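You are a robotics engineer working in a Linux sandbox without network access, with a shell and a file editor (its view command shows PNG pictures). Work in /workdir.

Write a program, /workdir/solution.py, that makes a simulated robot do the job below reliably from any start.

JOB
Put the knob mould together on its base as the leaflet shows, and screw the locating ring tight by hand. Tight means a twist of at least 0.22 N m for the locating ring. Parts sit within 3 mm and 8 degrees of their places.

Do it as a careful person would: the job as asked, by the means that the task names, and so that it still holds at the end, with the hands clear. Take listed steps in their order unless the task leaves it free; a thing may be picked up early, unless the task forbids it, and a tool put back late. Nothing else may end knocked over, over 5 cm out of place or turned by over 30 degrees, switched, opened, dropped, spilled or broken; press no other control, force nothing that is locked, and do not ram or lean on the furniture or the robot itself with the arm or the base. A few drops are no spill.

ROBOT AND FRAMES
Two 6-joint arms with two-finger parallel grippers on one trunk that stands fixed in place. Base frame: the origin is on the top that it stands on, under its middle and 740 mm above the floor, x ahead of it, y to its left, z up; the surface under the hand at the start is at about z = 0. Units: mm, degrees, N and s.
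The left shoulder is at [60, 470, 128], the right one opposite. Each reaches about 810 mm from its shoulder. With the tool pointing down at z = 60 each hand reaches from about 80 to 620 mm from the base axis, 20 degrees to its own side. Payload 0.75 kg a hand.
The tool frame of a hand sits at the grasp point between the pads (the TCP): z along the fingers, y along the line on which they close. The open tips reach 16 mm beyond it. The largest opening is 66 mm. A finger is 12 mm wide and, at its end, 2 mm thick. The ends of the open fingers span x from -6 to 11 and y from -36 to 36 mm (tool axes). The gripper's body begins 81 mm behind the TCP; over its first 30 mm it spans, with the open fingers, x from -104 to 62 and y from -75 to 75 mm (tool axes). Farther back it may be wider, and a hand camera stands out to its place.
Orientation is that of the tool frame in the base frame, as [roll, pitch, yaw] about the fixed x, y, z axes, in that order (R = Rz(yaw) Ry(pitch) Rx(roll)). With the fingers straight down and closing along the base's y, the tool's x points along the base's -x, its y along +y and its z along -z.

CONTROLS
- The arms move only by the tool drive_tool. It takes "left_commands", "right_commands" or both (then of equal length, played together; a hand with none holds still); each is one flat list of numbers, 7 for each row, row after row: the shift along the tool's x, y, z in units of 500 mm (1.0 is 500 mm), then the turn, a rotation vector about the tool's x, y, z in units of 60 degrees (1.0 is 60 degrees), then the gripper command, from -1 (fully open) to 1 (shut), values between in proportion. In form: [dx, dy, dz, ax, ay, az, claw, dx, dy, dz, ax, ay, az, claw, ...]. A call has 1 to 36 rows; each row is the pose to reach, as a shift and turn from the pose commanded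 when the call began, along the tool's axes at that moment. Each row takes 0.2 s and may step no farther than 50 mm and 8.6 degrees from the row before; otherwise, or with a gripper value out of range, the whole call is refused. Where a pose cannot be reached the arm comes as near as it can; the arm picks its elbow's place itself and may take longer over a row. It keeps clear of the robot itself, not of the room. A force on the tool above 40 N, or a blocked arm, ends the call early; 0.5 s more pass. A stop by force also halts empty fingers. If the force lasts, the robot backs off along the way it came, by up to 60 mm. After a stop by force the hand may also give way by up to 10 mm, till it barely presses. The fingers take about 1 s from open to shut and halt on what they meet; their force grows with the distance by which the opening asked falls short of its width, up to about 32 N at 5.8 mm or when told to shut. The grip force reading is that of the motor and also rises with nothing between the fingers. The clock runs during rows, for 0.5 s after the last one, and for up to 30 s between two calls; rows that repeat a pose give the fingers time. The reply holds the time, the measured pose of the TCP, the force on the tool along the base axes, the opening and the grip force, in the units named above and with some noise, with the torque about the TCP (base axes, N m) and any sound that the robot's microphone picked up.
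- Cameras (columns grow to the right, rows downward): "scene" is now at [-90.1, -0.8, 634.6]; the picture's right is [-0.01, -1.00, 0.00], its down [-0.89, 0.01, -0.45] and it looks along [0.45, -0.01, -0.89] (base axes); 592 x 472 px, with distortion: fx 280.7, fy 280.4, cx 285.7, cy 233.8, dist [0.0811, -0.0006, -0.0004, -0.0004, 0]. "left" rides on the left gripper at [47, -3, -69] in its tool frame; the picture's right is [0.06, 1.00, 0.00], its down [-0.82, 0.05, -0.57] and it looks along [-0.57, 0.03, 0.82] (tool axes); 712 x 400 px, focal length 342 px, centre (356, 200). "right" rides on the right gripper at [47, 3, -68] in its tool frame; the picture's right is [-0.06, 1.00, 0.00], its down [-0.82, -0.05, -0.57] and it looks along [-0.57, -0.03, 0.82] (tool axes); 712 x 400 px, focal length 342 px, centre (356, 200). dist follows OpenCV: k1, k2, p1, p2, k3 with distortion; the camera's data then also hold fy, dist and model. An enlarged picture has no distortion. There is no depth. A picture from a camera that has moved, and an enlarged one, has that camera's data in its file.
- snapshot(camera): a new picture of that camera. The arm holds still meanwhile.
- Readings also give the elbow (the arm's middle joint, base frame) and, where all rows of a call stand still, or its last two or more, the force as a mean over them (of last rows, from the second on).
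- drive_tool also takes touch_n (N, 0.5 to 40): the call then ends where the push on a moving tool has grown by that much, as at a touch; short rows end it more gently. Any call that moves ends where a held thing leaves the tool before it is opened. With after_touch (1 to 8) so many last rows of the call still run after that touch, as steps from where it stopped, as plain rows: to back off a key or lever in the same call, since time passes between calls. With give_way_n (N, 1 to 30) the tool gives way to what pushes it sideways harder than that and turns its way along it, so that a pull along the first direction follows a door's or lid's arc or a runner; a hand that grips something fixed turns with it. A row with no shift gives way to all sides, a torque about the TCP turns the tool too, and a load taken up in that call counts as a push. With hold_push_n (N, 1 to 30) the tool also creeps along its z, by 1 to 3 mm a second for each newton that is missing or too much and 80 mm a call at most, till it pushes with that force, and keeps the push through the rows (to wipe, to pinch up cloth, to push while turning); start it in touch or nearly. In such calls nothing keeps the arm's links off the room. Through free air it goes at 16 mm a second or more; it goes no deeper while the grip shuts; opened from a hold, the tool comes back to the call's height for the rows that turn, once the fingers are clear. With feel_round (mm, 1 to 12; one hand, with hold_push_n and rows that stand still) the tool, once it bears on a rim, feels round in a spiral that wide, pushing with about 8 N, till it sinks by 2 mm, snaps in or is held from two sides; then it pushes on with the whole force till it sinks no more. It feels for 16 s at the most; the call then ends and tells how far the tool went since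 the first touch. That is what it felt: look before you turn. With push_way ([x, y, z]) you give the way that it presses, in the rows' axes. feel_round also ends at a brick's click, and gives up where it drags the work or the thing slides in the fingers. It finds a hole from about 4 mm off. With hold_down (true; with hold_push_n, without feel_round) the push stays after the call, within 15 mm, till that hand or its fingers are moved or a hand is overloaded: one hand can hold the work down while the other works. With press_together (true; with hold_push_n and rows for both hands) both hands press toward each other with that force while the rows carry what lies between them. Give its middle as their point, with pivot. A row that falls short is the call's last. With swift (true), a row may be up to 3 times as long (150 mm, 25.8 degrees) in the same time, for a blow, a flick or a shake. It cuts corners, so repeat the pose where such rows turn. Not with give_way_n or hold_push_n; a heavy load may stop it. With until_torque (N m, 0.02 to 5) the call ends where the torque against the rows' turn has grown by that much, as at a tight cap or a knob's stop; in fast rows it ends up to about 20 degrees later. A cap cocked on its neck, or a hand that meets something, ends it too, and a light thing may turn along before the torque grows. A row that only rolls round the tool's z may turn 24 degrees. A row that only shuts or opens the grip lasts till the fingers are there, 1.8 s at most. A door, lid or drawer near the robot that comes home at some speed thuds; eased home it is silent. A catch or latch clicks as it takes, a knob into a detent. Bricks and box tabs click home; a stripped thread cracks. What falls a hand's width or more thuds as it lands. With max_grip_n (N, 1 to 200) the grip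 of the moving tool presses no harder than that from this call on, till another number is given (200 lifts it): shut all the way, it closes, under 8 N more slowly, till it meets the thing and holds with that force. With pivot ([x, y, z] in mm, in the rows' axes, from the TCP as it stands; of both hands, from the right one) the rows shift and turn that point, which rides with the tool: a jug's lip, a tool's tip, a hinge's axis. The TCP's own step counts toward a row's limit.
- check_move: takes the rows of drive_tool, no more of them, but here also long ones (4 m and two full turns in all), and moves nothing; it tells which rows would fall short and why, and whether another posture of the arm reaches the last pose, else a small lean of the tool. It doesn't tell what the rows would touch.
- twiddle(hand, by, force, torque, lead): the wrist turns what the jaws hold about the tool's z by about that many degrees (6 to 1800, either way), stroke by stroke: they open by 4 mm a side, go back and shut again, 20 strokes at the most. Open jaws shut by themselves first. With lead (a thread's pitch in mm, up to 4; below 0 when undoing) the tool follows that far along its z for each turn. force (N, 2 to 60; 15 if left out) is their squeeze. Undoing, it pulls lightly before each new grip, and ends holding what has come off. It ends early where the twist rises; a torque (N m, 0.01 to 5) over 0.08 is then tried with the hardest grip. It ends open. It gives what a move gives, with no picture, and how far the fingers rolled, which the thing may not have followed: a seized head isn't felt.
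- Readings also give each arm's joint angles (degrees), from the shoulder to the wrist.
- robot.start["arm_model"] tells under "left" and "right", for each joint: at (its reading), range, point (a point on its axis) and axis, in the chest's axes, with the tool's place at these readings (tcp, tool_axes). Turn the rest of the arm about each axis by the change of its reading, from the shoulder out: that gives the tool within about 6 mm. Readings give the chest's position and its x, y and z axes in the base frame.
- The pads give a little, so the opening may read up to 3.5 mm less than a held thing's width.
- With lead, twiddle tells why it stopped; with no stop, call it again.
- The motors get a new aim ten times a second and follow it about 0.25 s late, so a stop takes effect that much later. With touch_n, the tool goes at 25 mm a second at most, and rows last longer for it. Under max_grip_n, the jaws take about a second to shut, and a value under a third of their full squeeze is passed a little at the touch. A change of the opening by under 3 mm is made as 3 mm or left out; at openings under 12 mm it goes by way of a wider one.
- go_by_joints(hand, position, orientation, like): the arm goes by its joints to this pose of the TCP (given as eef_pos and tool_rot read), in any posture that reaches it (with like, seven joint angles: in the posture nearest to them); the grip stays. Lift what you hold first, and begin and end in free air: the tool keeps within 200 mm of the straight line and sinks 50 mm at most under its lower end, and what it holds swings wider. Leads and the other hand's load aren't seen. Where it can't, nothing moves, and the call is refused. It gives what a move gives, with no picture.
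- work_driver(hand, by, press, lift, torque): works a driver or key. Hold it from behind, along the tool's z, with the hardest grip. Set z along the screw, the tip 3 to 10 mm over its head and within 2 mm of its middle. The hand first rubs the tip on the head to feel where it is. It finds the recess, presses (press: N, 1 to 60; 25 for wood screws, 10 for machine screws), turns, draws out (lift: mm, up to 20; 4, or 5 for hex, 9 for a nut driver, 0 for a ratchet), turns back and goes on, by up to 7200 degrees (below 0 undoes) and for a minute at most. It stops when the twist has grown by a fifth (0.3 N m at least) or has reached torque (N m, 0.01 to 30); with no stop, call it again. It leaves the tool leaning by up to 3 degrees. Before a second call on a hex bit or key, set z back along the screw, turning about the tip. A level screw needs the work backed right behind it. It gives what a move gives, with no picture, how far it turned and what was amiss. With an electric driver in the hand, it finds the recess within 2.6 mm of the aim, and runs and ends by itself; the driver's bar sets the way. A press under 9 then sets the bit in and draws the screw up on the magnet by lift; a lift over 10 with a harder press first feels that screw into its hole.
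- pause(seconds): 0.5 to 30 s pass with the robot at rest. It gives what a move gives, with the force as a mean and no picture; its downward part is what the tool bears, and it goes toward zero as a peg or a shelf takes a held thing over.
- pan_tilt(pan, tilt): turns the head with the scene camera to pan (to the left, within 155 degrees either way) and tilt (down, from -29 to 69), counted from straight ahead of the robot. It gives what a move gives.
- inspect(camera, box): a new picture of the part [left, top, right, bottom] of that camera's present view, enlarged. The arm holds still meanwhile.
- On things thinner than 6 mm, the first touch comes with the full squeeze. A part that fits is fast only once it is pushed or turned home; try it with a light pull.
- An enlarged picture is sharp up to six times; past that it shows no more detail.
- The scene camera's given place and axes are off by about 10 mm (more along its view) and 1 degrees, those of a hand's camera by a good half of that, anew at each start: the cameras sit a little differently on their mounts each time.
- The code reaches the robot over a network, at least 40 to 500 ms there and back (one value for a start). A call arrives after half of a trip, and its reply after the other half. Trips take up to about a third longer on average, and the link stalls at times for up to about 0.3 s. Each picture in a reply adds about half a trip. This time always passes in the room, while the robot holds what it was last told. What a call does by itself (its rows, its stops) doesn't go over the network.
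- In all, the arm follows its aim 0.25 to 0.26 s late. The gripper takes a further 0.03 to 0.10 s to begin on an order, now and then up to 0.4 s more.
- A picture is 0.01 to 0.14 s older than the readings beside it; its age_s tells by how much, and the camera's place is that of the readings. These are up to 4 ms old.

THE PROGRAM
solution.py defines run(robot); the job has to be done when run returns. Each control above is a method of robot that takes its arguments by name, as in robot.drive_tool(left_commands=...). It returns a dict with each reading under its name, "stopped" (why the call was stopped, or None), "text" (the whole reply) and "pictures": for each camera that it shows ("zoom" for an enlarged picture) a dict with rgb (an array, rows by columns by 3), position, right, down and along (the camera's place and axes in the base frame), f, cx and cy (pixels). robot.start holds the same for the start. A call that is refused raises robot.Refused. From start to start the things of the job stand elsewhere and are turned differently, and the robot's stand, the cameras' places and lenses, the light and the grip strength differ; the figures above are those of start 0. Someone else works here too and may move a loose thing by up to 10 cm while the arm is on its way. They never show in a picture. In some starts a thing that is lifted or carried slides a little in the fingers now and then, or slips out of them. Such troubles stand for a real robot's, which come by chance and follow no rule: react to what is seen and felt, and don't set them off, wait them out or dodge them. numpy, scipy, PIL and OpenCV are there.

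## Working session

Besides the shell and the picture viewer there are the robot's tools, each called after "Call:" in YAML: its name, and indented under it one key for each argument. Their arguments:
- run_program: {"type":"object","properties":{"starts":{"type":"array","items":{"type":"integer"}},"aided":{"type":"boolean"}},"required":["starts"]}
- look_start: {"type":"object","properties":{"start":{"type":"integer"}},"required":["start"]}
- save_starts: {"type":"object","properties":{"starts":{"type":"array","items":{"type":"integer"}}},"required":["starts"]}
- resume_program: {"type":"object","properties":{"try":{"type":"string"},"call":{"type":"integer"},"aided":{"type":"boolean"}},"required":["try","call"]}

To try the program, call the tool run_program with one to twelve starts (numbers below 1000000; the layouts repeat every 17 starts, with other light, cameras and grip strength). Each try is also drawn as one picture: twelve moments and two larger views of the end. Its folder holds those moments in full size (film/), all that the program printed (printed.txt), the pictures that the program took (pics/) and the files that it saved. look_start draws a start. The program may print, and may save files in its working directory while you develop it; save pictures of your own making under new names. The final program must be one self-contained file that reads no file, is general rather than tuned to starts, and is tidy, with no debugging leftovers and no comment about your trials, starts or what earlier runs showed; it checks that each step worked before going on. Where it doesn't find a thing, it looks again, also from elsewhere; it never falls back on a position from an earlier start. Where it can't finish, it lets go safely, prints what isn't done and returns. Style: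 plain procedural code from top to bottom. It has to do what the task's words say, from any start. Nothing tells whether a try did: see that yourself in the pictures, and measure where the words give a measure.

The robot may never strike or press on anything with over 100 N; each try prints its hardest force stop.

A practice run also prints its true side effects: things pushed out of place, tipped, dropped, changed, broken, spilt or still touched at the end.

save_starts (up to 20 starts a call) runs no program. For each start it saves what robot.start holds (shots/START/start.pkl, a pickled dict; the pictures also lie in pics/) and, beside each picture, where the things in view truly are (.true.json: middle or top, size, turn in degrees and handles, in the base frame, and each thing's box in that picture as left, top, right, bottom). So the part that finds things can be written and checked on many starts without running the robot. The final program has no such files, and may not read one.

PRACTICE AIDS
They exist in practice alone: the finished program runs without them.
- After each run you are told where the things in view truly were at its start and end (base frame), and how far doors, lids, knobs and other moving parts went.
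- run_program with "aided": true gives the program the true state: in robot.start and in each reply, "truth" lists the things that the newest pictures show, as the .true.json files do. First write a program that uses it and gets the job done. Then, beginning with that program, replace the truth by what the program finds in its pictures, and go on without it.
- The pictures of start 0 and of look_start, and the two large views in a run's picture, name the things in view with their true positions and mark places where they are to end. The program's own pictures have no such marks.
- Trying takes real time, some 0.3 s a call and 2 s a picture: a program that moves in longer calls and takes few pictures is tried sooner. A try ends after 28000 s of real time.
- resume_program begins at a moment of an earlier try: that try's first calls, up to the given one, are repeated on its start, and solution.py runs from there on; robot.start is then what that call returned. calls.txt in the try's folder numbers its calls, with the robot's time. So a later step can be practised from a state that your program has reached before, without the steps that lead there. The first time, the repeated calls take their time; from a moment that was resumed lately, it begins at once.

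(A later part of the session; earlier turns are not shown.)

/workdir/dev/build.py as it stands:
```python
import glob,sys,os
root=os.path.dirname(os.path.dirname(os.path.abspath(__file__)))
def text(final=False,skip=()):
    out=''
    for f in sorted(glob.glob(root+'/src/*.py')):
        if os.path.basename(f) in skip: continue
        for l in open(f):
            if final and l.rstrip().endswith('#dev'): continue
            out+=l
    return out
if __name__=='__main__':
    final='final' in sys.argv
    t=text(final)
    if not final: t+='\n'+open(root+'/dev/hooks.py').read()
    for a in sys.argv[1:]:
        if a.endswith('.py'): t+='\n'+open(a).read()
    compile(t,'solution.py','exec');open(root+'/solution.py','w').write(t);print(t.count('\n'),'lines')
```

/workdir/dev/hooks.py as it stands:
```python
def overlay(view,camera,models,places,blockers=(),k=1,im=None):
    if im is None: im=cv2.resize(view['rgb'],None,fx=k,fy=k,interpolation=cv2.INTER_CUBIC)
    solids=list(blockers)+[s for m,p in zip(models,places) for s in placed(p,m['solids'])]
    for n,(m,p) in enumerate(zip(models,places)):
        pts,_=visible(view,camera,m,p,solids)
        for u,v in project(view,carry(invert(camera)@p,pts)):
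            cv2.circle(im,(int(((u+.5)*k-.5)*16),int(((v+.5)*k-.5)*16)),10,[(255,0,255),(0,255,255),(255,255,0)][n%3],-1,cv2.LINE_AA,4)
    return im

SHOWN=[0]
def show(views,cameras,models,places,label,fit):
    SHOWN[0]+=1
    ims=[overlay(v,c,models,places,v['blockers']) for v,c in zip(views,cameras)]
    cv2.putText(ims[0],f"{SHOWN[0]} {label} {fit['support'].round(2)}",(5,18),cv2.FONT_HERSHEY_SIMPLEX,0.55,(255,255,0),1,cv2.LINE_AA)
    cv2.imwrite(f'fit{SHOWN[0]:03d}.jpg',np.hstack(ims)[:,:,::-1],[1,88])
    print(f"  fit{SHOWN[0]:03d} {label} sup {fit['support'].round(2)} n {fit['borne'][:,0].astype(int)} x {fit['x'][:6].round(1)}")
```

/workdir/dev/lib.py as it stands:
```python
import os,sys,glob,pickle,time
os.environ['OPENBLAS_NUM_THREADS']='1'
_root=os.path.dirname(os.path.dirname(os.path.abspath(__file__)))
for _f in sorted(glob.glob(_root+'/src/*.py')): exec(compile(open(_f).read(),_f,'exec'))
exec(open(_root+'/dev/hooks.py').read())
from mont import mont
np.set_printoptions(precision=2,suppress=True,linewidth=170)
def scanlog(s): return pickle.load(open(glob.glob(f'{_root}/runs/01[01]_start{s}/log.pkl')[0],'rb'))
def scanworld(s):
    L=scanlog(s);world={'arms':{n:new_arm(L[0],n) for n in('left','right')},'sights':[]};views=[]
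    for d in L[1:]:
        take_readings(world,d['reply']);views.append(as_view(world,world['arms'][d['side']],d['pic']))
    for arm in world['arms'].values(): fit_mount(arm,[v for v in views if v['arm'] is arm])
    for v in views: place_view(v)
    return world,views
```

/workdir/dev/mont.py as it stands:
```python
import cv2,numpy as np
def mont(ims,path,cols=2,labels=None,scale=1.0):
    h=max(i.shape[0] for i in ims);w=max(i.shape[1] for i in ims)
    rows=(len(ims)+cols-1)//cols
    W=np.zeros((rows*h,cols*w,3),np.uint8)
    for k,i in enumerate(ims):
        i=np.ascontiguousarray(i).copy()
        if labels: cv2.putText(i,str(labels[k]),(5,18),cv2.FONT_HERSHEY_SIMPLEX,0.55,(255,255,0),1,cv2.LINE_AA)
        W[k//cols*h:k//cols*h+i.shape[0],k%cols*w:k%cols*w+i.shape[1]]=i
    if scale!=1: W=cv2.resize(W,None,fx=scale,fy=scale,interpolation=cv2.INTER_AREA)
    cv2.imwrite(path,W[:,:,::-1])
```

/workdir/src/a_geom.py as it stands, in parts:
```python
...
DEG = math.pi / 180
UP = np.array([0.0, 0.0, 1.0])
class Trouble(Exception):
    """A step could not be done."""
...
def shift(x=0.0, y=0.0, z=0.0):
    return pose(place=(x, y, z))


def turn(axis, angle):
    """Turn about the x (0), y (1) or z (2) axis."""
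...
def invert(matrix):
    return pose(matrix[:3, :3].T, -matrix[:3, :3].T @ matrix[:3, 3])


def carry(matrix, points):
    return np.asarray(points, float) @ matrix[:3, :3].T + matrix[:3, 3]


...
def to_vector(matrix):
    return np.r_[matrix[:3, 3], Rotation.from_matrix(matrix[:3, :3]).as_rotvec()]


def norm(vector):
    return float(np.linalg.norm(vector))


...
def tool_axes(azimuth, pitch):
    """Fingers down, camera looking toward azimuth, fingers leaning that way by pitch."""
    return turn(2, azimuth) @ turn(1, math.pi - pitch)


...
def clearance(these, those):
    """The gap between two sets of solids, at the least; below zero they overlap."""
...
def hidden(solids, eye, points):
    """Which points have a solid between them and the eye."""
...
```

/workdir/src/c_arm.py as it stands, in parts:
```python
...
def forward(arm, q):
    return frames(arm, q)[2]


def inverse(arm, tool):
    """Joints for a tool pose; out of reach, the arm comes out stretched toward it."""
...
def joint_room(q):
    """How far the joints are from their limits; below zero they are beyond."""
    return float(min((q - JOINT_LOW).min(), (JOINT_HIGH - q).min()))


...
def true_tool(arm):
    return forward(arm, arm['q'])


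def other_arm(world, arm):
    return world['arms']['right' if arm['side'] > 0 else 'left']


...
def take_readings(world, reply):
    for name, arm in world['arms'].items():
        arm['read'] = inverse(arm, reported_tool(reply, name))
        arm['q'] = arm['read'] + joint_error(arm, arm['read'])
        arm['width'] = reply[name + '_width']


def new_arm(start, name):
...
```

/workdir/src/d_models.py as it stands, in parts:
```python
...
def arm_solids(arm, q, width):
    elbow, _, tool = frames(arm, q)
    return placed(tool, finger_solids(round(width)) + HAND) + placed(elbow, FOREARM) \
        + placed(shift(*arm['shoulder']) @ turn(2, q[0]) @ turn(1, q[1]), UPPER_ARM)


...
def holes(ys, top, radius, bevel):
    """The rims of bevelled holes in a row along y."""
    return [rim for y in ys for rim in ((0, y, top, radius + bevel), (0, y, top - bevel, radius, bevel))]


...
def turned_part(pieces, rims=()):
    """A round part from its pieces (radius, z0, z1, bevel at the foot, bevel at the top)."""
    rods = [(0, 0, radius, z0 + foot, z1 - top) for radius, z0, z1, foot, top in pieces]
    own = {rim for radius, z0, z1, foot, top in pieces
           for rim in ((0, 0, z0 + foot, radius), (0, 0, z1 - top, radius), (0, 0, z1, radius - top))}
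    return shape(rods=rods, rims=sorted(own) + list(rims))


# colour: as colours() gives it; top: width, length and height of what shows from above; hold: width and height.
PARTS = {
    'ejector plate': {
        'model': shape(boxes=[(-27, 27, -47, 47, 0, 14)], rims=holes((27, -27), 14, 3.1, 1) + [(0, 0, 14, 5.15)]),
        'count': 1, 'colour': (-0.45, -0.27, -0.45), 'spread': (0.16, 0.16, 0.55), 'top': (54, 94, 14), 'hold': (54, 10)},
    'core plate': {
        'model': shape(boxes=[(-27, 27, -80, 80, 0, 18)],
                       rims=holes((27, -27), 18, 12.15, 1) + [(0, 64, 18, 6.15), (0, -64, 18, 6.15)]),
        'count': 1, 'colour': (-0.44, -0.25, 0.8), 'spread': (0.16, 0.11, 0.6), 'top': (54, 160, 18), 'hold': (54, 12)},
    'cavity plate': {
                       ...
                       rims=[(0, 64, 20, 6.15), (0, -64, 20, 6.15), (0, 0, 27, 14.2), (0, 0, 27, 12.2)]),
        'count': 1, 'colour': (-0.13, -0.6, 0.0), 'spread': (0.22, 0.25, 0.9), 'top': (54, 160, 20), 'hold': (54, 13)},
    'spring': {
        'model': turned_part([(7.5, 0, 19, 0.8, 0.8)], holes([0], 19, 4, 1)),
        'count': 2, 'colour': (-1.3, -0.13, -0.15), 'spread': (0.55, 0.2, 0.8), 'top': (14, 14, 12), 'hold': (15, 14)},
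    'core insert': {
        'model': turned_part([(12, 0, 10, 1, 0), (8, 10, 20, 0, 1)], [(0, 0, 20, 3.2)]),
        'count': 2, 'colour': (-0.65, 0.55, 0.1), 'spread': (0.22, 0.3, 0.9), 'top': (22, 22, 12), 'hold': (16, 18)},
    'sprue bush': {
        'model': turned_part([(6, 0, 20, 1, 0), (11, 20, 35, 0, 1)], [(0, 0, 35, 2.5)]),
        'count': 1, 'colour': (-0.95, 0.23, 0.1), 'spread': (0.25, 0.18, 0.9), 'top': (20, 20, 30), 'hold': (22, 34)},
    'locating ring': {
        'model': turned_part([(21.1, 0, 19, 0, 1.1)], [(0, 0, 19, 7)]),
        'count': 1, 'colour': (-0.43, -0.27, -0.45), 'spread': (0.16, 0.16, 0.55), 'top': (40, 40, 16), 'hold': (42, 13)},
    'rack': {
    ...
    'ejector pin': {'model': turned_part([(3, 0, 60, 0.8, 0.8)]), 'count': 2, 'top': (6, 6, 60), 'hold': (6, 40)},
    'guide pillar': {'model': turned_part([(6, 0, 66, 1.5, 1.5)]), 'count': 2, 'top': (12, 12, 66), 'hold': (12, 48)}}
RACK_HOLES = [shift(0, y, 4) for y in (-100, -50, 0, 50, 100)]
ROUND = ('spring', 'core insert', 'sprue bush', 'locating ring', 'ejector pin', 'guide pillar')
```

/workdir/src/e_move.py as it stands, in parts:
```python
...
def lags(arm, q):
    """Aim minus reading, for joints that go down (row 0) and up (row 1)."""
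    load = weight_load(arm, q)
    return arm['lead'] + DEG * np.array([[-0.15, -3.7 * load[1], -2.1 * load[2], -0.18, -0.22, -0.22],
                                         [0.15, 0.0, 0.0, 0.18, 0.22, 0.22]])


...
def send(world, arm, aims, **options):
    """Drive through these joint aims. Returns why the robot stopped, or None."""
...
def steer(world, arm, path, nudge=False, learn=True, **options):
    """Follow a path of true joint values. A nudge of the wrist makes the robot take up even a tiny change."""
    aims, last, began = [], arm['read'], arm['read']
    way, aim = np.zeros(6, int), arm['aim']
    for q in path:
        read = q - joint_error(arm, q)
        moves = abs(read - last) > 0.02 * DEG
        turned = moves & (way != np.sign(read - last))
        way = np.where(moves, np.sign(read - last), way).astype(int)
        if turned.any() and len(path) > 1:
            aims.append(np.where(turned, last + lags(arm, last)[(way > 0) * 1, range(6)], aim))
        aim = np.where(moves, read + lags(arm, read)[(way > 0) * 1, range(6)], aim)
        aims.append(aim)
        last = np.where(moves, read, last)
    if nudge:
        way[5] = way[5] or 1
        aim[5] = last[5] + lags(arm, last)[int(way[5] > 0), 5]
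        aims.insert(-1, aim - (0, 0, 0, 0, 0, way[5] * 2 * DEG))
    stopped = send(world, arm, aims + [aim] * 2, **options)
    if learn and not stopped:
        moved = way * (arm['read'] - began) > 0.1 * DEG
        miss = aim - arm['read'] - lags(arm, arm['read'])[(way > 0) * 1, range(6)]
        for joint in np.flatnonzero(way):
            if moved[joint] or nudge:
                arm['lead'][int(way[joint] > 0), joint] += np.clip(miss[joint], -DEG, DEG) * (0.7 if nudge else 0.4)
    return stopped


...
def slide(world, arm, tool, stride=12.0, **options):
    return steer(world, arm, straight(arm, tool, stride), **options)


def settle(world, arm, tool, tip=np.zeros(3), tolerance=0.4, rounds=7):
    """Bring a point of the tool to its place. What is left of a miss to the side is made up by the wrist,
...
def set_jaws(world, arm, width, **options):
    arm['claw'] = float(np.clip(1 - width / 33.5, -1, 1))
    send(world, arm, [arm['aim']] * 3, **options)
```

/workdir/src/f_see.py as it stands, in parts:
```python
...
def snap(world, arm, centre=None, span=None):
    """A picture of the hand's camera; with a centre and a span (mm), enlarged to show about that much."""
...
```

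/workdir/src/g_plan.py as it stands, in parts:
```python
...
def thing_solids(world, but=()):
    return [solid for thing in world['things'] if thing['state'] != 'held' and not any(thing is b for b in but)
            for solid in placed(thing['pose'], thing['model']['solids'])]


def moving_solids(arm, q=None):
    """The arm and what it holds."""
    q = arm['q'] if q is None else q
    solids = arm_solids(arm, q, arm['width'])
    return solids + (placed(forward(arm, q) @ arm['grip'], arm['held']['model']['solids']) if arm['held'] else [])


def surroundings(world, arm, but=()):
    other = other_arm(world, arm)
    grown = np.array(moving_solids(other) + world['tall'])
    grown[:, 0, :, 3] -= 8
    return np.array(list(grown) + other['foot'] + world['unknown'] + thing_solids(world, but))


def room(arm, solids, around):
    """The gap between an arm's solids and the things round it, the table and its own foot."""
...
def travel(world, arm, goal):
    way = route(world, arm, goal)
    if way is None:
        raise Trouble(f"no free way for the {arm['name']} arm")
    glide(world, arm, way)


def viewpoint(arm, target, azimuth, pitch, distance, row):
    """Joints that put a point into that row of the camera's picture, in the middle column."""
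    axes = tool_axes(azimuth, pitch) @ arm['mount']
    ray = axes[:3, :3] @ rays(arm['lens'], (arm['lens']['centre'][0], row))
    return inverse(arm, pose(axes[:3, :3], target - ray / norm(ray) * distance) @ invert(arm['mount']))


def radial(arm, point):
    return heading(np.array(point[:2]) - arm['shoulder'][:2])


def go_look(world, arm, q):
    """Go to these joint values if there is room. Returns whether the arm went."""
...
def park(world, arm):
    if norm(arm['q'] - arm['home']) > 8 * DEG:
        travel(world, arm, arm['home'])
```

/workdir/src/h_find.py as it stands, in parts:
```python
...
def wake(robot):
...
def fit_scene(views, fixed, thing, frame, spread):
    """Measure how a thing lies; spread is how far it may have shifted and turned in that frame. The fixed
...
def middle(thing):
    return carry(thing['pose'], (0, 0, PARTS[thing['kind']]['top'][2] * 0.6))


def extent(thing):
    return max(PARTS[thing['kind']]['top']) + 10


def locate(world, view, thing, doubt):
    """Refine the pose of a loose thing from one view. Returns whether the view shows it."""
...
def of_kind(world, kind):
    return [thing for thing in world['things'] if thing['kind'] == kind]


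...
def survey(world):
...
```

```bash
cd /workdir && python - <<'E'
p='/workdir/src/d_models.py';s=open(p).read()
s=s.replace("turned_part([(7.5, 0, 19, 0.8, 0.8)], holes([0], 19, 4, 1))","turned_part([(7.38, 0, 18.8, 0.8, 0.75)], holes([0], 18.8, 3.95, 1))")
for a,b in(("(54, 10)","(54, 3)"),("(54, 12)","(54, 3)"),("(54, 13)","(54, 4)"),("(15, 14)","(15, 5)"),("(16, 18)","(16, 11.5)"),("(22, 34)","(22, 28)"),("(42, 13)","(42, 4)"),("(6, 40)","(6, 27)"),("(12, 48)","(12, 34)")):
    assert "'hold': "+a in s;s=s.replace("'hold': "+a,"'hold': "+b)
s=s.replace("hold: width and height.","\n# hold: the width to grip, and the height of the fingertips.").replace("above; \n","above;\n")
open(p,'w').write(s)
p='/workdir/src/e_move.py';s=open(p).read()
s=s.replace("""    if nudge:
        way[5]""","""    if nudge:
        aim = np.where(way == 0, last + lags(arm, last).mean(0), aim)
        aims[-1], way[5]""").replace("aims[-1], way[5] = way[5] or 1","aims[-1], way[5] = aim, way[5] or 1")
s+='''

def relax(world, arm):
    """Stop pushing, and stay."""
    send(world, arm, [arm['read'] + lags(arm, arm['read']).mean(0)] * 2)
'''
open(p,'w').write(s)
E
cat > src/i_grip.py <<'E'


# ---------------------------------------------------------------- choosing a grip

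def grip_pose(kind, pitch, spin):
    """The tool in a part's frame: the part's axis runs between the pads, the fingertips stay at their height."""
    cross = 2.5 + 4 * math.sin(pitch)
    height = PARTS[kind]['hold'][1] + max((10 - cross) * math.sin(pitch), (-4 - cross) * math.sin(pitch))
    return turn(2, spin) @ shift(z=height) @ tool_axes(0, pitch) @ shift(-cross, 0, -16)


def opening(kind):
    return min(66, PARTS[kind]['hold'][0] + 20)


def drawn_back(tool, gap):
    way = UP - tool[:3, 2]
    return shift(*way / norm(way) * gap) @ tool


def strain(q):
    """How awkward a posture is."""
    if joint_room(q) < 2 * DEG:
        return math.inf
    q = q / DEG
    return (q[3] / 60) ** 2 + (q[5] / 200) ** 2 + (max(0, 55 - q[2]) / 20) ** 2 + max(0, 1 - joint_room(q * DEG) / 0.2) ** 2


def leeway(arm, tool, width, around):
    """The room round a hand that comes to this pose or leaves it. The fingers need less of it."""
    gaps = []
    for stop in (tool, drawn_back(tool, 20), drawn_back(tool, 45), shift(z=45) @ tool):
        q = inverse(arm, stop)
        solids = arm_solids(arm, q, width)
        gaps += [room(arm, solids[2:4] + solids[2:], around), clearance(solids[:2], around) + 8, joint_room(q) * 1000]
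    return min(gaps)


def best_spin(world, arm, thing, place, pitch):
    """The cost and the spin of the best grip with that pitch on a part at a place."""
    kind, around = thing['kind'], surroundings(world, arm, [thing])
    spins = np.arange(0, 360, 15) * DEG if kind in ROUND else np.array([90, -90]) * DEG
    best = (math.inf, 0.0)
    for cost, spin in sorted((strain(inverse(arm, place @ grip_pose(kind, pitch, spin))), spin) for spin in spins):
        if cost < best[0]:
            gap = leeway(arm, place @ grip_pose(kind, pitch, spin), opening(kind), around)
            best = min(best, (cost + max(0.0, 1 - (gap - 8) / 12) * 0.5 if gap > 8 else math.inf, spin))
    return best


def carry_plans(world, thing, start, end):
    """Ways to take a part from one pose to another, the best first: cost, arm, grip and the end pose as turned."""
    plans = []
    for arm in world['arms'].values():
        for pitch in np.array([20, 10, 0, 30, 40, 50, -10, -20, -30]) * DEG:
            cost, spin = best_spin(world, arm, thing, start, pitch)
            more, last = best_spin(world, arm, thing, end, pitch) if cost < math.inf else (0, 0)
            cost += 1.5 * more + ((pitch / DEG - 18) / 25) ** 2
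            if cost < math.inf:
                plans.append((cost, arm, grip_pose(thing['kind'], pitch, spin), end @ turn(2, last - spin)))
    return sorted(plans, key=lambda plan: plan[0])


# ---------------------------------------------------------------- picking up

FINGERTIP = np.array([2.5, 0, 12])


def close_look(world, arm, thing, doubt):
    if not locate(world, snap(world, arm, middle(thing), extent(thing) + 6 * doubt), thing, doubt):
        raise Trouble(f"the {thing['kind']} is not where it was")


def grips(arm, thing):
    return -4.5 < arm['width'] - PARTS[thing['kind']]['hold'][0] < 1.5


def take_hold(world, arm, thing, grip):
    set_jaws(world, arm, opening(thing['kind']))
    travel(world, arm, inverse(arm, drawn_back(thing['pose'] @ grip, 45)))
    close_look(world, arm, thing, 4.0)
    slide(world, arm, drawn_back(thing['pose'] @ grip, 8))
    close_look(world, arm, thing, 1.5)
    settle(world, arm, thing['pose'] @ grip, FINGERTIP, 0.8)
    arm['grip'] = invert(true_tool(arm)) @ thing['pose']
    arm['grip'][1, 3] = 0
    set_jaws(world, arm, 0)
    print('  grip width', arm['width'])  #dev
    if not grips(arm, thing):
        raise Trouble(f"the fingers missed the {thing['kind']}")
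    arm['held'], arm['own lead'], thing['state'] = thing, arm['lead'].copy(), 'held'


def lift(world, arm, height):
    slide(world, arm, shift(z=height) @ true_tool(arm), 4.0)
    if not grips(arm, arm['held']):
        raise Trouble(f"the {arm['held']['kind']} slipped out")


def let_go(world, arm, state):
    thing = arm['held']
    thing['pose'], thing['state'] = held_pose(arm), state
    arm['held'], arm['lead'] = None, arm['own lead']
    relax(world, arm)
    set_jaws(world, arm, opening(thing['kind']))
    slide(world, arm, drawn_back(true_tool(arm), 45), 8.0)


# ---------------------------------------------------------------- seating a part

def held_pose(arm):
    return arm['sway'] @ true_tool(arm) @ arm['grip']


def tool_for(arm, place):
    return invert(arm['sway']) @ place @ invert(arm['grip'])


def fitted(world):
    return [thing for thing in world['things'] if thing['state'] == 'fitted']


def watch(world, arm, seat, height):
    """Bring the other hand's camera to where it sees the held part over its seat."""
    watcher, thing = other_arm(world, arm), arm['held']
    x, y = np.array(PARTS[thing['kind']]['top'][:2]) / 2 + 1
    target = carry(seat, (0, 0, height))
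    points = carry(seat, [(x * math.cos(a), y * math.sin(a), height + z) for a in np.arange(8) * math.pi / 4 for z in (-2, 5)])
    stops = [inverse(arm, tool_for(arm, seat @ shift(z=z))) for z in (height, 0, height + 30)]
    working = [solid for q in stops for solid in moving_solids(arm, q)]
    screens = moving_solids(arm, stops[0]) + thing_solids(world) + world['tall']
    options = []
    for swing, pitch, distance in itertools.product(range(-80, 81, 20), (10, 25, 40), (190, 240, 300)):
        q = viewpoint(watcher, target, radial(watcher, target) + swing * DEG, pitch * DEG, distance + y / 2, 110)
        if joint_room(q) > 0:
            eyes = [(forward(a, at) @ a['mount'])[:3, 3] - target for a, at in ((watcher, q), (arm, stops[0]))]
            across = norm(np.cross(*eyes)) / norm(eyes[0]) / norm(eyes[1])
            options.append((4 * hidden(screens, target + eyes[0], points).mean() - 2 * across + distance / 200
                            + (swing / 100) ** 2 + ((pitch - 28) / 30) ** 2, q))
    for _, q in sorted(options, key=lambda option: option[0]):
        if clearance(arm_solids(watcher, q, 66), working) > 25 and go_look(world, watcher, q):
            return
    raise Trouble('the other hand finds no place to watch from')


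def both_views(world, arm, thing, point):
    return [snap(world, arm), snap(world, other_arm(world, arm), point, max(110, extent(thing) * 0.9))]


def measure_held(world, arm):
    thing, tool = arm['held'], true_tool(arm)
    thing['pose'] = tool @ arm['grip']
    views = both_views(world, arm, thing, carry(thing['pose'], (0, 0, 3)))
    for spread in ((1.5, 0.5, 1.5, DEG, 2.5 * DEG, DEG), (5, 0.5, 5, DEG, 10 * DEG, DEG)):
        place, support = fit_scene(views, fitted(world), thing, tool @ shift(*FINGERTIP), np.array(spread))
        if support > 0.6:
            arm['grip'] = invert(arm['sway'] @ tool) @ place
            return
    raise Trouble(f"the {thing['kind']} is not to be seen in the hand")


def line_up(world, arm, place):
    """Bring the held part to a pose, by what both cameras see."""
    lever = max(PARTS[arm['held']['kind']]['top'][1] / 2 - 15, 0) * (arm['held']['kind'] not in ROUND)
    for _ in range(6):
        measure_held(world, arm)
        miss = to_vector(invert(place) @ held_pose(arm))
        print('  miss', (miss / np.repeat([1, DEG], 3)).round(2), 'grip', (to_vector(invert(arm['grip'])) / np.repeat([1, DEG], 3)).round(1))  #dev
        if norm(miss[:2]) < 0.6 and abs(miss[2]) < 2 and norm(miss[3:5]) < 1.3 * DEG and abs(miss[5]) * lever < 0.5:
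            return
        settle(world, arm, tool_for(arm, place), arm['grip'][:3, 3])


def lower(world, arm, seat):
    """Lower the held part until something bears it. Returns its height over the seat."""
    height = aim = (invert(seat) @ held_pose(arm))[2, 3]
    while height - aim < 6 and aim > -30:
        aim -= 5
        stopped = slide(world, arm, tool_for(arm, seat @ shift(z=aim)), 2.5, learn=False)
        height = (invert(seat) @ held_pose(arm))[2, 3]
        print('  lower', round(aim, 1), (to_vector(invert(seat) @ held_pose(arm)) / np.repeat([1, DEG], 3)).round(1), arm['force'], arm['width'])  #dev
        if stopped:
            break
    return height


def check_seat(world, arm, thing, seat):
    """Measure how a part that was let go lies in its seat."""
    thing['state'] = 'loose'
    views = both_views(world, arm, thing, middle(thing))
    spread = np.array([1, 1, 3, 2 * DEG, 2 * DEG, DEG * (thing['kind'] not in ROUND)])
    place, support = fit_scene(views, fitted(world), thing, thing['pose'], spread)
    miss = to_vector(invert(seat) @ place)
    print('  SEAT', thing['kind'], round(support, 2), (miss / np.repeat([1, DEG], 3)).round(2))  #dev
    thing['pose'], thing['state'] = seat @ shift(z=miss[2]) @ turn(2, miss[5]), 'fitted'


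def fit_part(world, thing, seat, entry):
    _, arm, grip, seat = carry_plans(world, thing, thing['pose'], seat)[0]
    print('PLAN', thing['kind'], arm['name'], (inverse(arm, thing['pose'] @ grip) / DEG).round(), (inverse(arm, seat @ grip) / DEG).round())  #dev
    take_hold(world, arm, thing, grip)
    lift(world, arm, 45)
    travel(world, arm, inverse(arm, tool_for(arm, seat @ shift(z=entry + 22))))
    watch(world, arm, seat, entry + 3)
    settle(world, arm, tool_for(arm, seat @ shift(z=entry + 12)), arm['grip'][:3, 3], 2.0)
    line_up(world, arm, seat @ shift(z=entry + 3))
    lower(world, arm, seat)
    let_go(world, arm, 'fitted')
    check_seat(world, arm, thing, seat)
    park(world, arm)
    park(world, other_arm(world, arm))


# The leaflet's steps: the part, what it sits on, where on that (y, z), and how high above that it first meets anything.
STEPS = [('ejector plate', 'base', 0, 14, 34),
         ('ejector pin', 'ejector plate', 27, 2, 12), ('ejector pin', 'ejector plate', -27, 2, 12),
         ('spring', 'ejector plate', 27, 14, 48), ('spring', 'ejector plate', -27, 14, 48),
         ('guide pillar', 'base', 64, 26, 22), ('guide pillar', 'base', -64, 26, 22),
         ('core plate', 'base', 0, 48, 44),
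         ('core insert', 'base', 27, 56, 20), ('core insert', 'base', -27, 56, 20),
         ('cavity plate', 'base', 0, 66, 26), ('sprue bush', 'base', 0, 66, 27), ('locating ring', 'base', 0, 86, 15)]
E
python - <<'E'
p='/workdir/src/c_arm.py';s=open(p).read()
s=s.replace("        arm['width'] = reply[name + '_width']\n","        arm['width'] = reply[name + '_width']\n        arm['force'] = reply[name + '_ft_force']  #dev\n")
open(p,'w').write(s)
E
cat > dev/t18.py <<'E'
from lib import *
for s in (0,3,6):
    world=pickle.load(open(f'runs/013_start{s}/world.pkl','rb'))
    used=[]
    for kind,on,y,z,entry in STEPS:
        thing=[t for t in of_kind(world,kind) if t['state']=='loose'][0];thing['model']=PARTS[kind]['model'];thing['pose'][2,3]=4 if 'pi' in kind else 0
        seat=of_kind(world,on)[0]['pose']@shift(0,y,z);t0=time.time()
        P=carry_plans(world,thing,thing['pose'],seat)
        if P:
            c,arm,grip,seat=P[0];print(s,kind,len(P),round(c,1),arm['name'],round(math.degrees(math.acos(-grip[2,2]))),(inverse(arm,thing['pose']@grip)/DEG).round(),(inverse(arm,seat@grip)/DEG).round(),round(time.time()-t0,1))
        else: print(s,kind,'NONE',round(time.time()-t0,1))
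        thing['pose']=seat;thing['state']='fitted'
E
python dev/t18.py
```

```text
0 ejector plate 6 1.0 left 10 [-70. -78. 123.  15.  44. -90.] [-68. -51.  77.  -5.  54.  25.] 0.0
0 ejector pin 13 0.3 right 20 [ 51. -73. 111.   4.  33. -12.] [ 68. -51.  74.  10.  49. -27.] 0.3
0 ejector pin 11 0.4 right 10 [ 48. -75. 111.  -2.  44.   5.] [ 67. -54.  78.   5.  57. -25.] 0.3
0 spring 5 0.7 right 20 [ 46. -63. 102. -11.  31.  24.] [ 70. -51.  76.   2.  45.  -6.] 0.3
0 spring 7 1.0 right 10 [  -8.  -96.  141.   14.   46. -107.] [ 67. -54.  79.   5.  56. -25.] 0.2
0 guide pillar 8 0.1 right 20 [ 24. -98. 136.   3.  31.  -8.] [ 72. -46.  62.   1.  54.  -4.] 0.1
0 guide pillar 9 0.0 right 20 [ 36. -92. 132.  -5.  31.  11.] [ 68. -67.  96.  -4.  42.  11.] 0.1
0 core plate 1 5.4 left 30 [-109.  -88.  142.   28.   59.   32.] [ -64.  -63.   95.  -24.   33. -136.] 0.0
0 core insert 16 0.9 right 20 [ 52. -57.  90.  18.  42. -50.] [ 70. -53.  73.   2.  51.  -6.] 0.5
0 core insert 9 0.7 left 20 [-63. -76. 119.   3.  26.  -5.] [-69. -56.  78.  -3.  49.   7.] 0.3
0 cavity plate 8 0.6 left 10 [-33. -63. 101. -11.  47.  64.] [-68. -55.  73.  -4.  63.  24.] 0.0
0 sprue bush 11 0.4 right 20 [ 73. -98. 139.   0.  29.  -3.] [ 69. -60.  78.   3.  52.  -7.] 0.2
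0 locating ring 12 0.5 right 20 [ 49. -54.  87.   5.  37. -15.] [ 69. -59.  78.   3.  52.  -7.] 0.5
3 ejector plate 6 1.5 left 10 [ -74.  -99.  144.   13.   48. -113.] [-58. -54.  83.  -7.  53.  36.] 0.0
3 ejector pin 14 0.5 right 20 [ 49. -61.  93.   6.  39. -14.] [ 64. -36.  48.  10.  61. -29.] 0.3
3 ejector pin 11 0.3 right 10 [ 47. -62.  93.  -1.  50.   3.] [ 64. -41.  54.   5.  68. -28.] 0.2
3 spring 6 0.9 right 20 [ 42. -54.  87.  -7.  37.  16.] [ 66. -37.  51.   3.  56. -10.] 0.2
3 spring 7 0.6 right 10 [ 51. -81. 125.  -2.  35.   8.] [ 64. -40.  55.   5.  66. -28.] 0.2
3 guide pillar 6 1.0 right 30 [ 23. -86. 129.  29.  22. -47.] [ 70. -37.  49.  -7.  49.  14.] 0.1
3 guide pillar 9 0.0 right 20 [ 37. -79. 116.  -5.  33.  12.] [ 64. -55.  77.  -2.  48.   5.] 0.1
3 core plate 6 0.3 left 10 [-36. -75. 119.  -5.  37.  25.] [-58. -57.  80.  -6.  58.  35.] 0.0
3 core insert 13 0.9 right 20 [ 63. -64. 102.  -2.  32.   4.] [ 66. -39.  47.   3.  62. -10.] 0.5
3 core insert 16 0.7 right 20 [ 75. -75. 118.   0.  27.  -0.] [ 66. -50.  66.  -3.  53.   7.] 0.4
3 cavity plate 1 1.4 left 0 [-50. -38.  58.   1.  71.  36.] [-60. -53.  69.  -0.  74.  30.] 0.0
3 sprue bush 8 0.4 right 20 [ 26. -52.  78.   2.  43.  -6.] [ 65. -46.  54.   4.  61. -11.] 0.1
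3 locating ring 7 1.0 right 20 [   3.  -92.  140.   29.   45. -108.] [ 67. -45.  55.  -3.  61.   8.] 0.1
6 ejector plate 5 0.9 left 10 [-67. -91. 137.   5.  34. -18.] [-37. -78. 119. -12.  44.  61.] 0.0
6 ejector pin 9 0.5 left 10 [-52. -56.  82.   2.  53.  -8.] [-33. -84. 120. -11.  49.  64.] 0.3
6 ejector pin 10 0.5 left 10 [-55. -48.  70.  -1.  58.   6.] [-41. -79. 114. -10.  49.  55.] 0.3
6 spring 7 1.0 left 20 [-26. -65. 106.  -2.  29.   5.] [-26. -85. 125. -26.  44.  82.] 0.3
6 spring 7 0.6 left 10 [-68. -59.  93.  -2.  45.   8.] [-42. -79. 116.  -8.  45.  37.] 0.3
6 guide pillar 6 0.6 left 30 [-60. -35.  49. -10.  47.  19.] [ -34. -105.  140.    4.   25.   -7.] 0.1
6 guide pillar 10 0.0 left 20 [-61. -39.  53.   0.  55.  -1.] [-47. -83. 116.  -7.  37.  17.] 0.1
6 core plate 6 0.6 left 10 [ 45. -91. 138. -13.  40.  74.] [-37. -83. 116. -10.  51.  59.] 0.0
6 core insert 4 3.0 left 30 [-63. -24.  34. -16.  54.  33.] [-27. -99. 133. -30.  33.  55.] 0.2
6 core insert 10 1.2 left 20 [ -64.  -53.   83.   18.   71. -131.] [-46. -89. 121.   1.  38.  -1.] 0.4
6 cavity plate 8 1.1 left 10 [ 11. -57.  91.  12.  54. -81.] [-37. -85. 114. -10.  55.  58.] 0.0
6 sprue bush 6 0.7 left 30 [-48. -37.  55.  -9.  43.  17.] [ -41. -101.  129.   -4.   32.    7.] 0.1
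6 locating ring 8 0.6 left 20 [-39. -50.  80. -10.  41.  28.] [-41. -95. 122.  -2.  43.   4.] 0.3
```

```bash
cd /workdir && cat > dev/job_main.py <<'E'
import pickle,time,os,resource,traceback
def run(robot):
    np.set_printoptions(precision=2,suppress=True,linewidth=170)
    world=wake(robot);survey(world)
    for arm in world['arms'].values(): park(world,arm)
    try:
        for kind,on,y,z,entry in STEPS:
            thing=[t for t in of_kind(world,kind) if t['state']=='loose'][0]
            fit_part(world,thing,of_kind(world,on)[0]['pose']@shift(0,y,z),entry)
    except Trouble as e: print('TROUBLE',e)
    print('cpu',time.process_time(),'mem',resource.getrusage(0).ru_maxrss//1000)
E
python dev/build.py dev/job_main.py
```

```text
1411 lines
```

Call:
run_program:
  starts: [0]

```text
start 0: the program ran to its end; ended at 293 s after 236 calls; force stops 0; side effects: km ejector is still touched; picture: runs/014_start0/film.png
truly, at the start (base frame, mm): ejector plate middle [193.0, 216.0, 7.0], turned 9.0 degrees; core plate middle [106.0, 329.0, 9.0], turned -161.0 degrees; cavity plate middle [382.0, 236.0, 14.0], turned -90.0 degrees; ejector pin middle [305.0, -155.0, 34.0], turned -90.0 degrees; guide pillar middle [305.0, -305.0, 37.0], turned -90.0 degrees; return spring middle [385.0, -171.0, 10.0], turned 83.0 degrees; core insert middle [233.0, 149.0, 10.0], turned -77.0 degrees; ejector pin middle [305.0, -205.0, 34.0], turned -90.0 degrees; guide pillar middle [305.0, -355.0, 37.0], turned -90.0 degrees; return spring middle [245.0, -460.0, 10.0], turned -128.0 degrees; core insert middle [323.0, -69.0, 10.0], turned -75.0 degrees; sprue bush middle [138.0, -226.0, 18.0], turned -146.0 degrees; locating ring middle [384.0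, -82.0, 10.0], turned -32.0 degrees; mould base middle [240.0, 10.0, 24.0], turned -90.0 degrees; mould leaflet middle [553.0, -38.0, 133.0], turned -98.0 degrees
truly, at the end (base frame, mm): ejector plate middle [240.0, 11.0, 56.0], turned -91.0 degrees; core plate middle [106.0, 329.0, 9.0], turned -161.0 degrees; cavity plate middle [382.0, 236.0, 14.0], turned -90.0 degrees; ejector pin middle [305.0, -155.0, 34.0], turned -90.0 degrees; return spring middle [385.0, -171.0, 10.0], turned 83.0 degrees; core insert middle [233.0, 149.0, 10.0], turned -77.0 degrees; ejector pin middle [305.0, -205.0, 34.0], turned -90.0 degrees; return spring middle [245.0, -460.0, 10.0], turned -128.0 degrees; core insert middle [323.0, -69.0, 10.0], turned -75.0 degrees; sprue bush middle [138.0, -226.0, 18.0], turned -146.0 degrees; locating ring middle [384.0, -82.0, 10.0], turned -32.0 degrees; mould base middle [240.0, 10.0, 24.0], turned -90.0 degrees; mould leaflet middle [553.0, -38.0, 133.0], turned -98.0 degrees
1 -0.2  0.4 -0.4 -1.   0. ]
  fit007 core insert sup [0.95] n [307] x [ 0.2 -0.1  0.5 -0.1 -0.7  0. ]
  fit008 sprue bush sup [0.94] n [261] x [-0.2 -0.1 -0.1 -0.2 -1.2  0. ]
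  fit009 locating ring sup [0.92] n [387] x [-0.3 -0.2  0.2 -0.3 -0.6  0. ]
  fit010 rack sup [0.97] n [279] x [-0.2 -0.2  1.7 -1.3 -1.  -0.1]
  fit011 guide pillar sup [0.89] n [146] x [ 0.4  0.5 -1.4  0.7  0.2  0. ]
  fit012 guide pillar sup [0.93] n [153] x [ 0.6  0.2 -1.2  0.5  0.3  0. ]
  fit013 ejector pin sup [0.98] n [113] x [ 0.9 -0.4 -0.7  0.2  0.2  0. ]
  fit014 ejector pin sup [0.92] n [107] x [ 0.6 -0.2 -0.6  0.4  0.4  0. ]
PLAN ejector plate left [-70. -78. 123.  15.  44. -90.] [-68. -51.  77.  -5.  54.  25.]
  fit015 ejector plate sup [0.95] n [218] x [-0.3 -0.4  0.4  0.3  0.4 -0. ]
  fit016 ejector plate sup [0.92] n [257] x [ 0.2 -0.  -0.   0.2  0.   0. ]
   settle [-0.48 -0.16 -9.96] [ 0.18  0.01 -0.23]
   settle [-0.43  0.35 -0.98] [ 0.01 -0.22  0.24]
  grip width 53.9
   settle [-0.97  1.83 -3.45] [-0.54 -0.01  0.05]
   settle [ 0.82 -1.41  4.45] [-0.46 -0.08  0.06]
   settle [ 0.6  -0.69  0.67] [-0.27 -0.4  -0.16]
  fit017 ejector plate sup [0.92 0.96] n [211 332] x [ 0.1  0.1 -0.4 -0.1  0.1  0.1]
  miss [-0.42  1.11  9.09  0.28  0.48 -0.04] grip [ -0.   -1.   20.9 122.2 121.9 -10.8]
   settle [ 0.45 -1.07 -9.09] [-0.28 -0.48  0.03]
   settle [-0.49  0.77  5.34] [-0.69  0.07  0.04]
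   settle [-0.17  0.47  3.14] [-0.16  0.15  0.3 ]
   settle [-0.22 -0.1  -1.21] [ 0.11 -0.08 -0.15]
   settle [-0.44 -1.01  3.61] [-0.47 -0.03  0.25]
   settle [0.48 1.35 0.01] [ 0.31  0.01 -0.19]
   settle [-0.43  0.06 -0.03] [-0.09  0.22 -0.3 ]
   settle [-0.25 -0.02  0.06] [-0.08  0.23  0.  ]
  fit018 ejector plate sup [0.77 0.9 ] n [217 248] x [-0.   0.1 -0.1  0.5 -2.  -0.1]
  miss [-2.07 -1.87  1.6  -3.83  0.37  1.19] grip [ -0.2  -2.   20.7 124.7 124.3  -4.9]
   settle [ 2.12  1.81 -1.62] [ 3.83 -0.47 -1.17]
   settle [-0.26  0.31  0.05] [-0.13 -0.17 -0.07]
   settle [0.43 0.36 0.85] [-0.23 -0.16  0.03]
   settle [0.44 0.34 1.56] [-0.25 -0.17 -0.38]
   settle [1.32 0.06 0.99] [ 0.16  0.01 -0.34]
   settle [1.59 0.29 0.95] [0.09 0.32 0.14]
   settle [ 1.   -0.01  0.79] [-0.12  0.92 -0.42]
   settle [1.41 0.06 0.69] [-0.21  0.93 -0.21]
  fit019 ejector plate sup [0.46 0.83] n [220  46] x [-0.  -0.1  0.1 -0.7 -0.   0.1]
  fit020 ejector plate sup [0.47 0.82] n [220  50] x [-0.  -0.1  0.  -0.7 -0.   0.1]
TROUBLE the ejector plate is not to be seen in the hand
cpu 32.015956101 mem 251
```

```bash
cd /workdir/runs/014_start0 && ls | head -40 && python -c "
import cv2,numpy as np
cv2.imwrite('/tmp/m1.png',np.vstack([cv2.imread(f'fit{k:03d}.jpg') for k in (17,18,19)]))"
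```

```text
calls.txt
film
film.png
fit001.jpg
fit002.jpg
fit003.jpg
fit004.jpg
fit005.jpg
fit006.jpg
fit007.jpg
fit008.jpg
fit009.jpg
fit010.jpg
fit011.jpg
fit012.jpg
fit013.jpg
fit014.jpg
fit015.jpg
fit016.jpg
fit017.jpg
fit018.jpg
fit019.jpg
fit020.jpg
pics
printed.txt
solution.py
```

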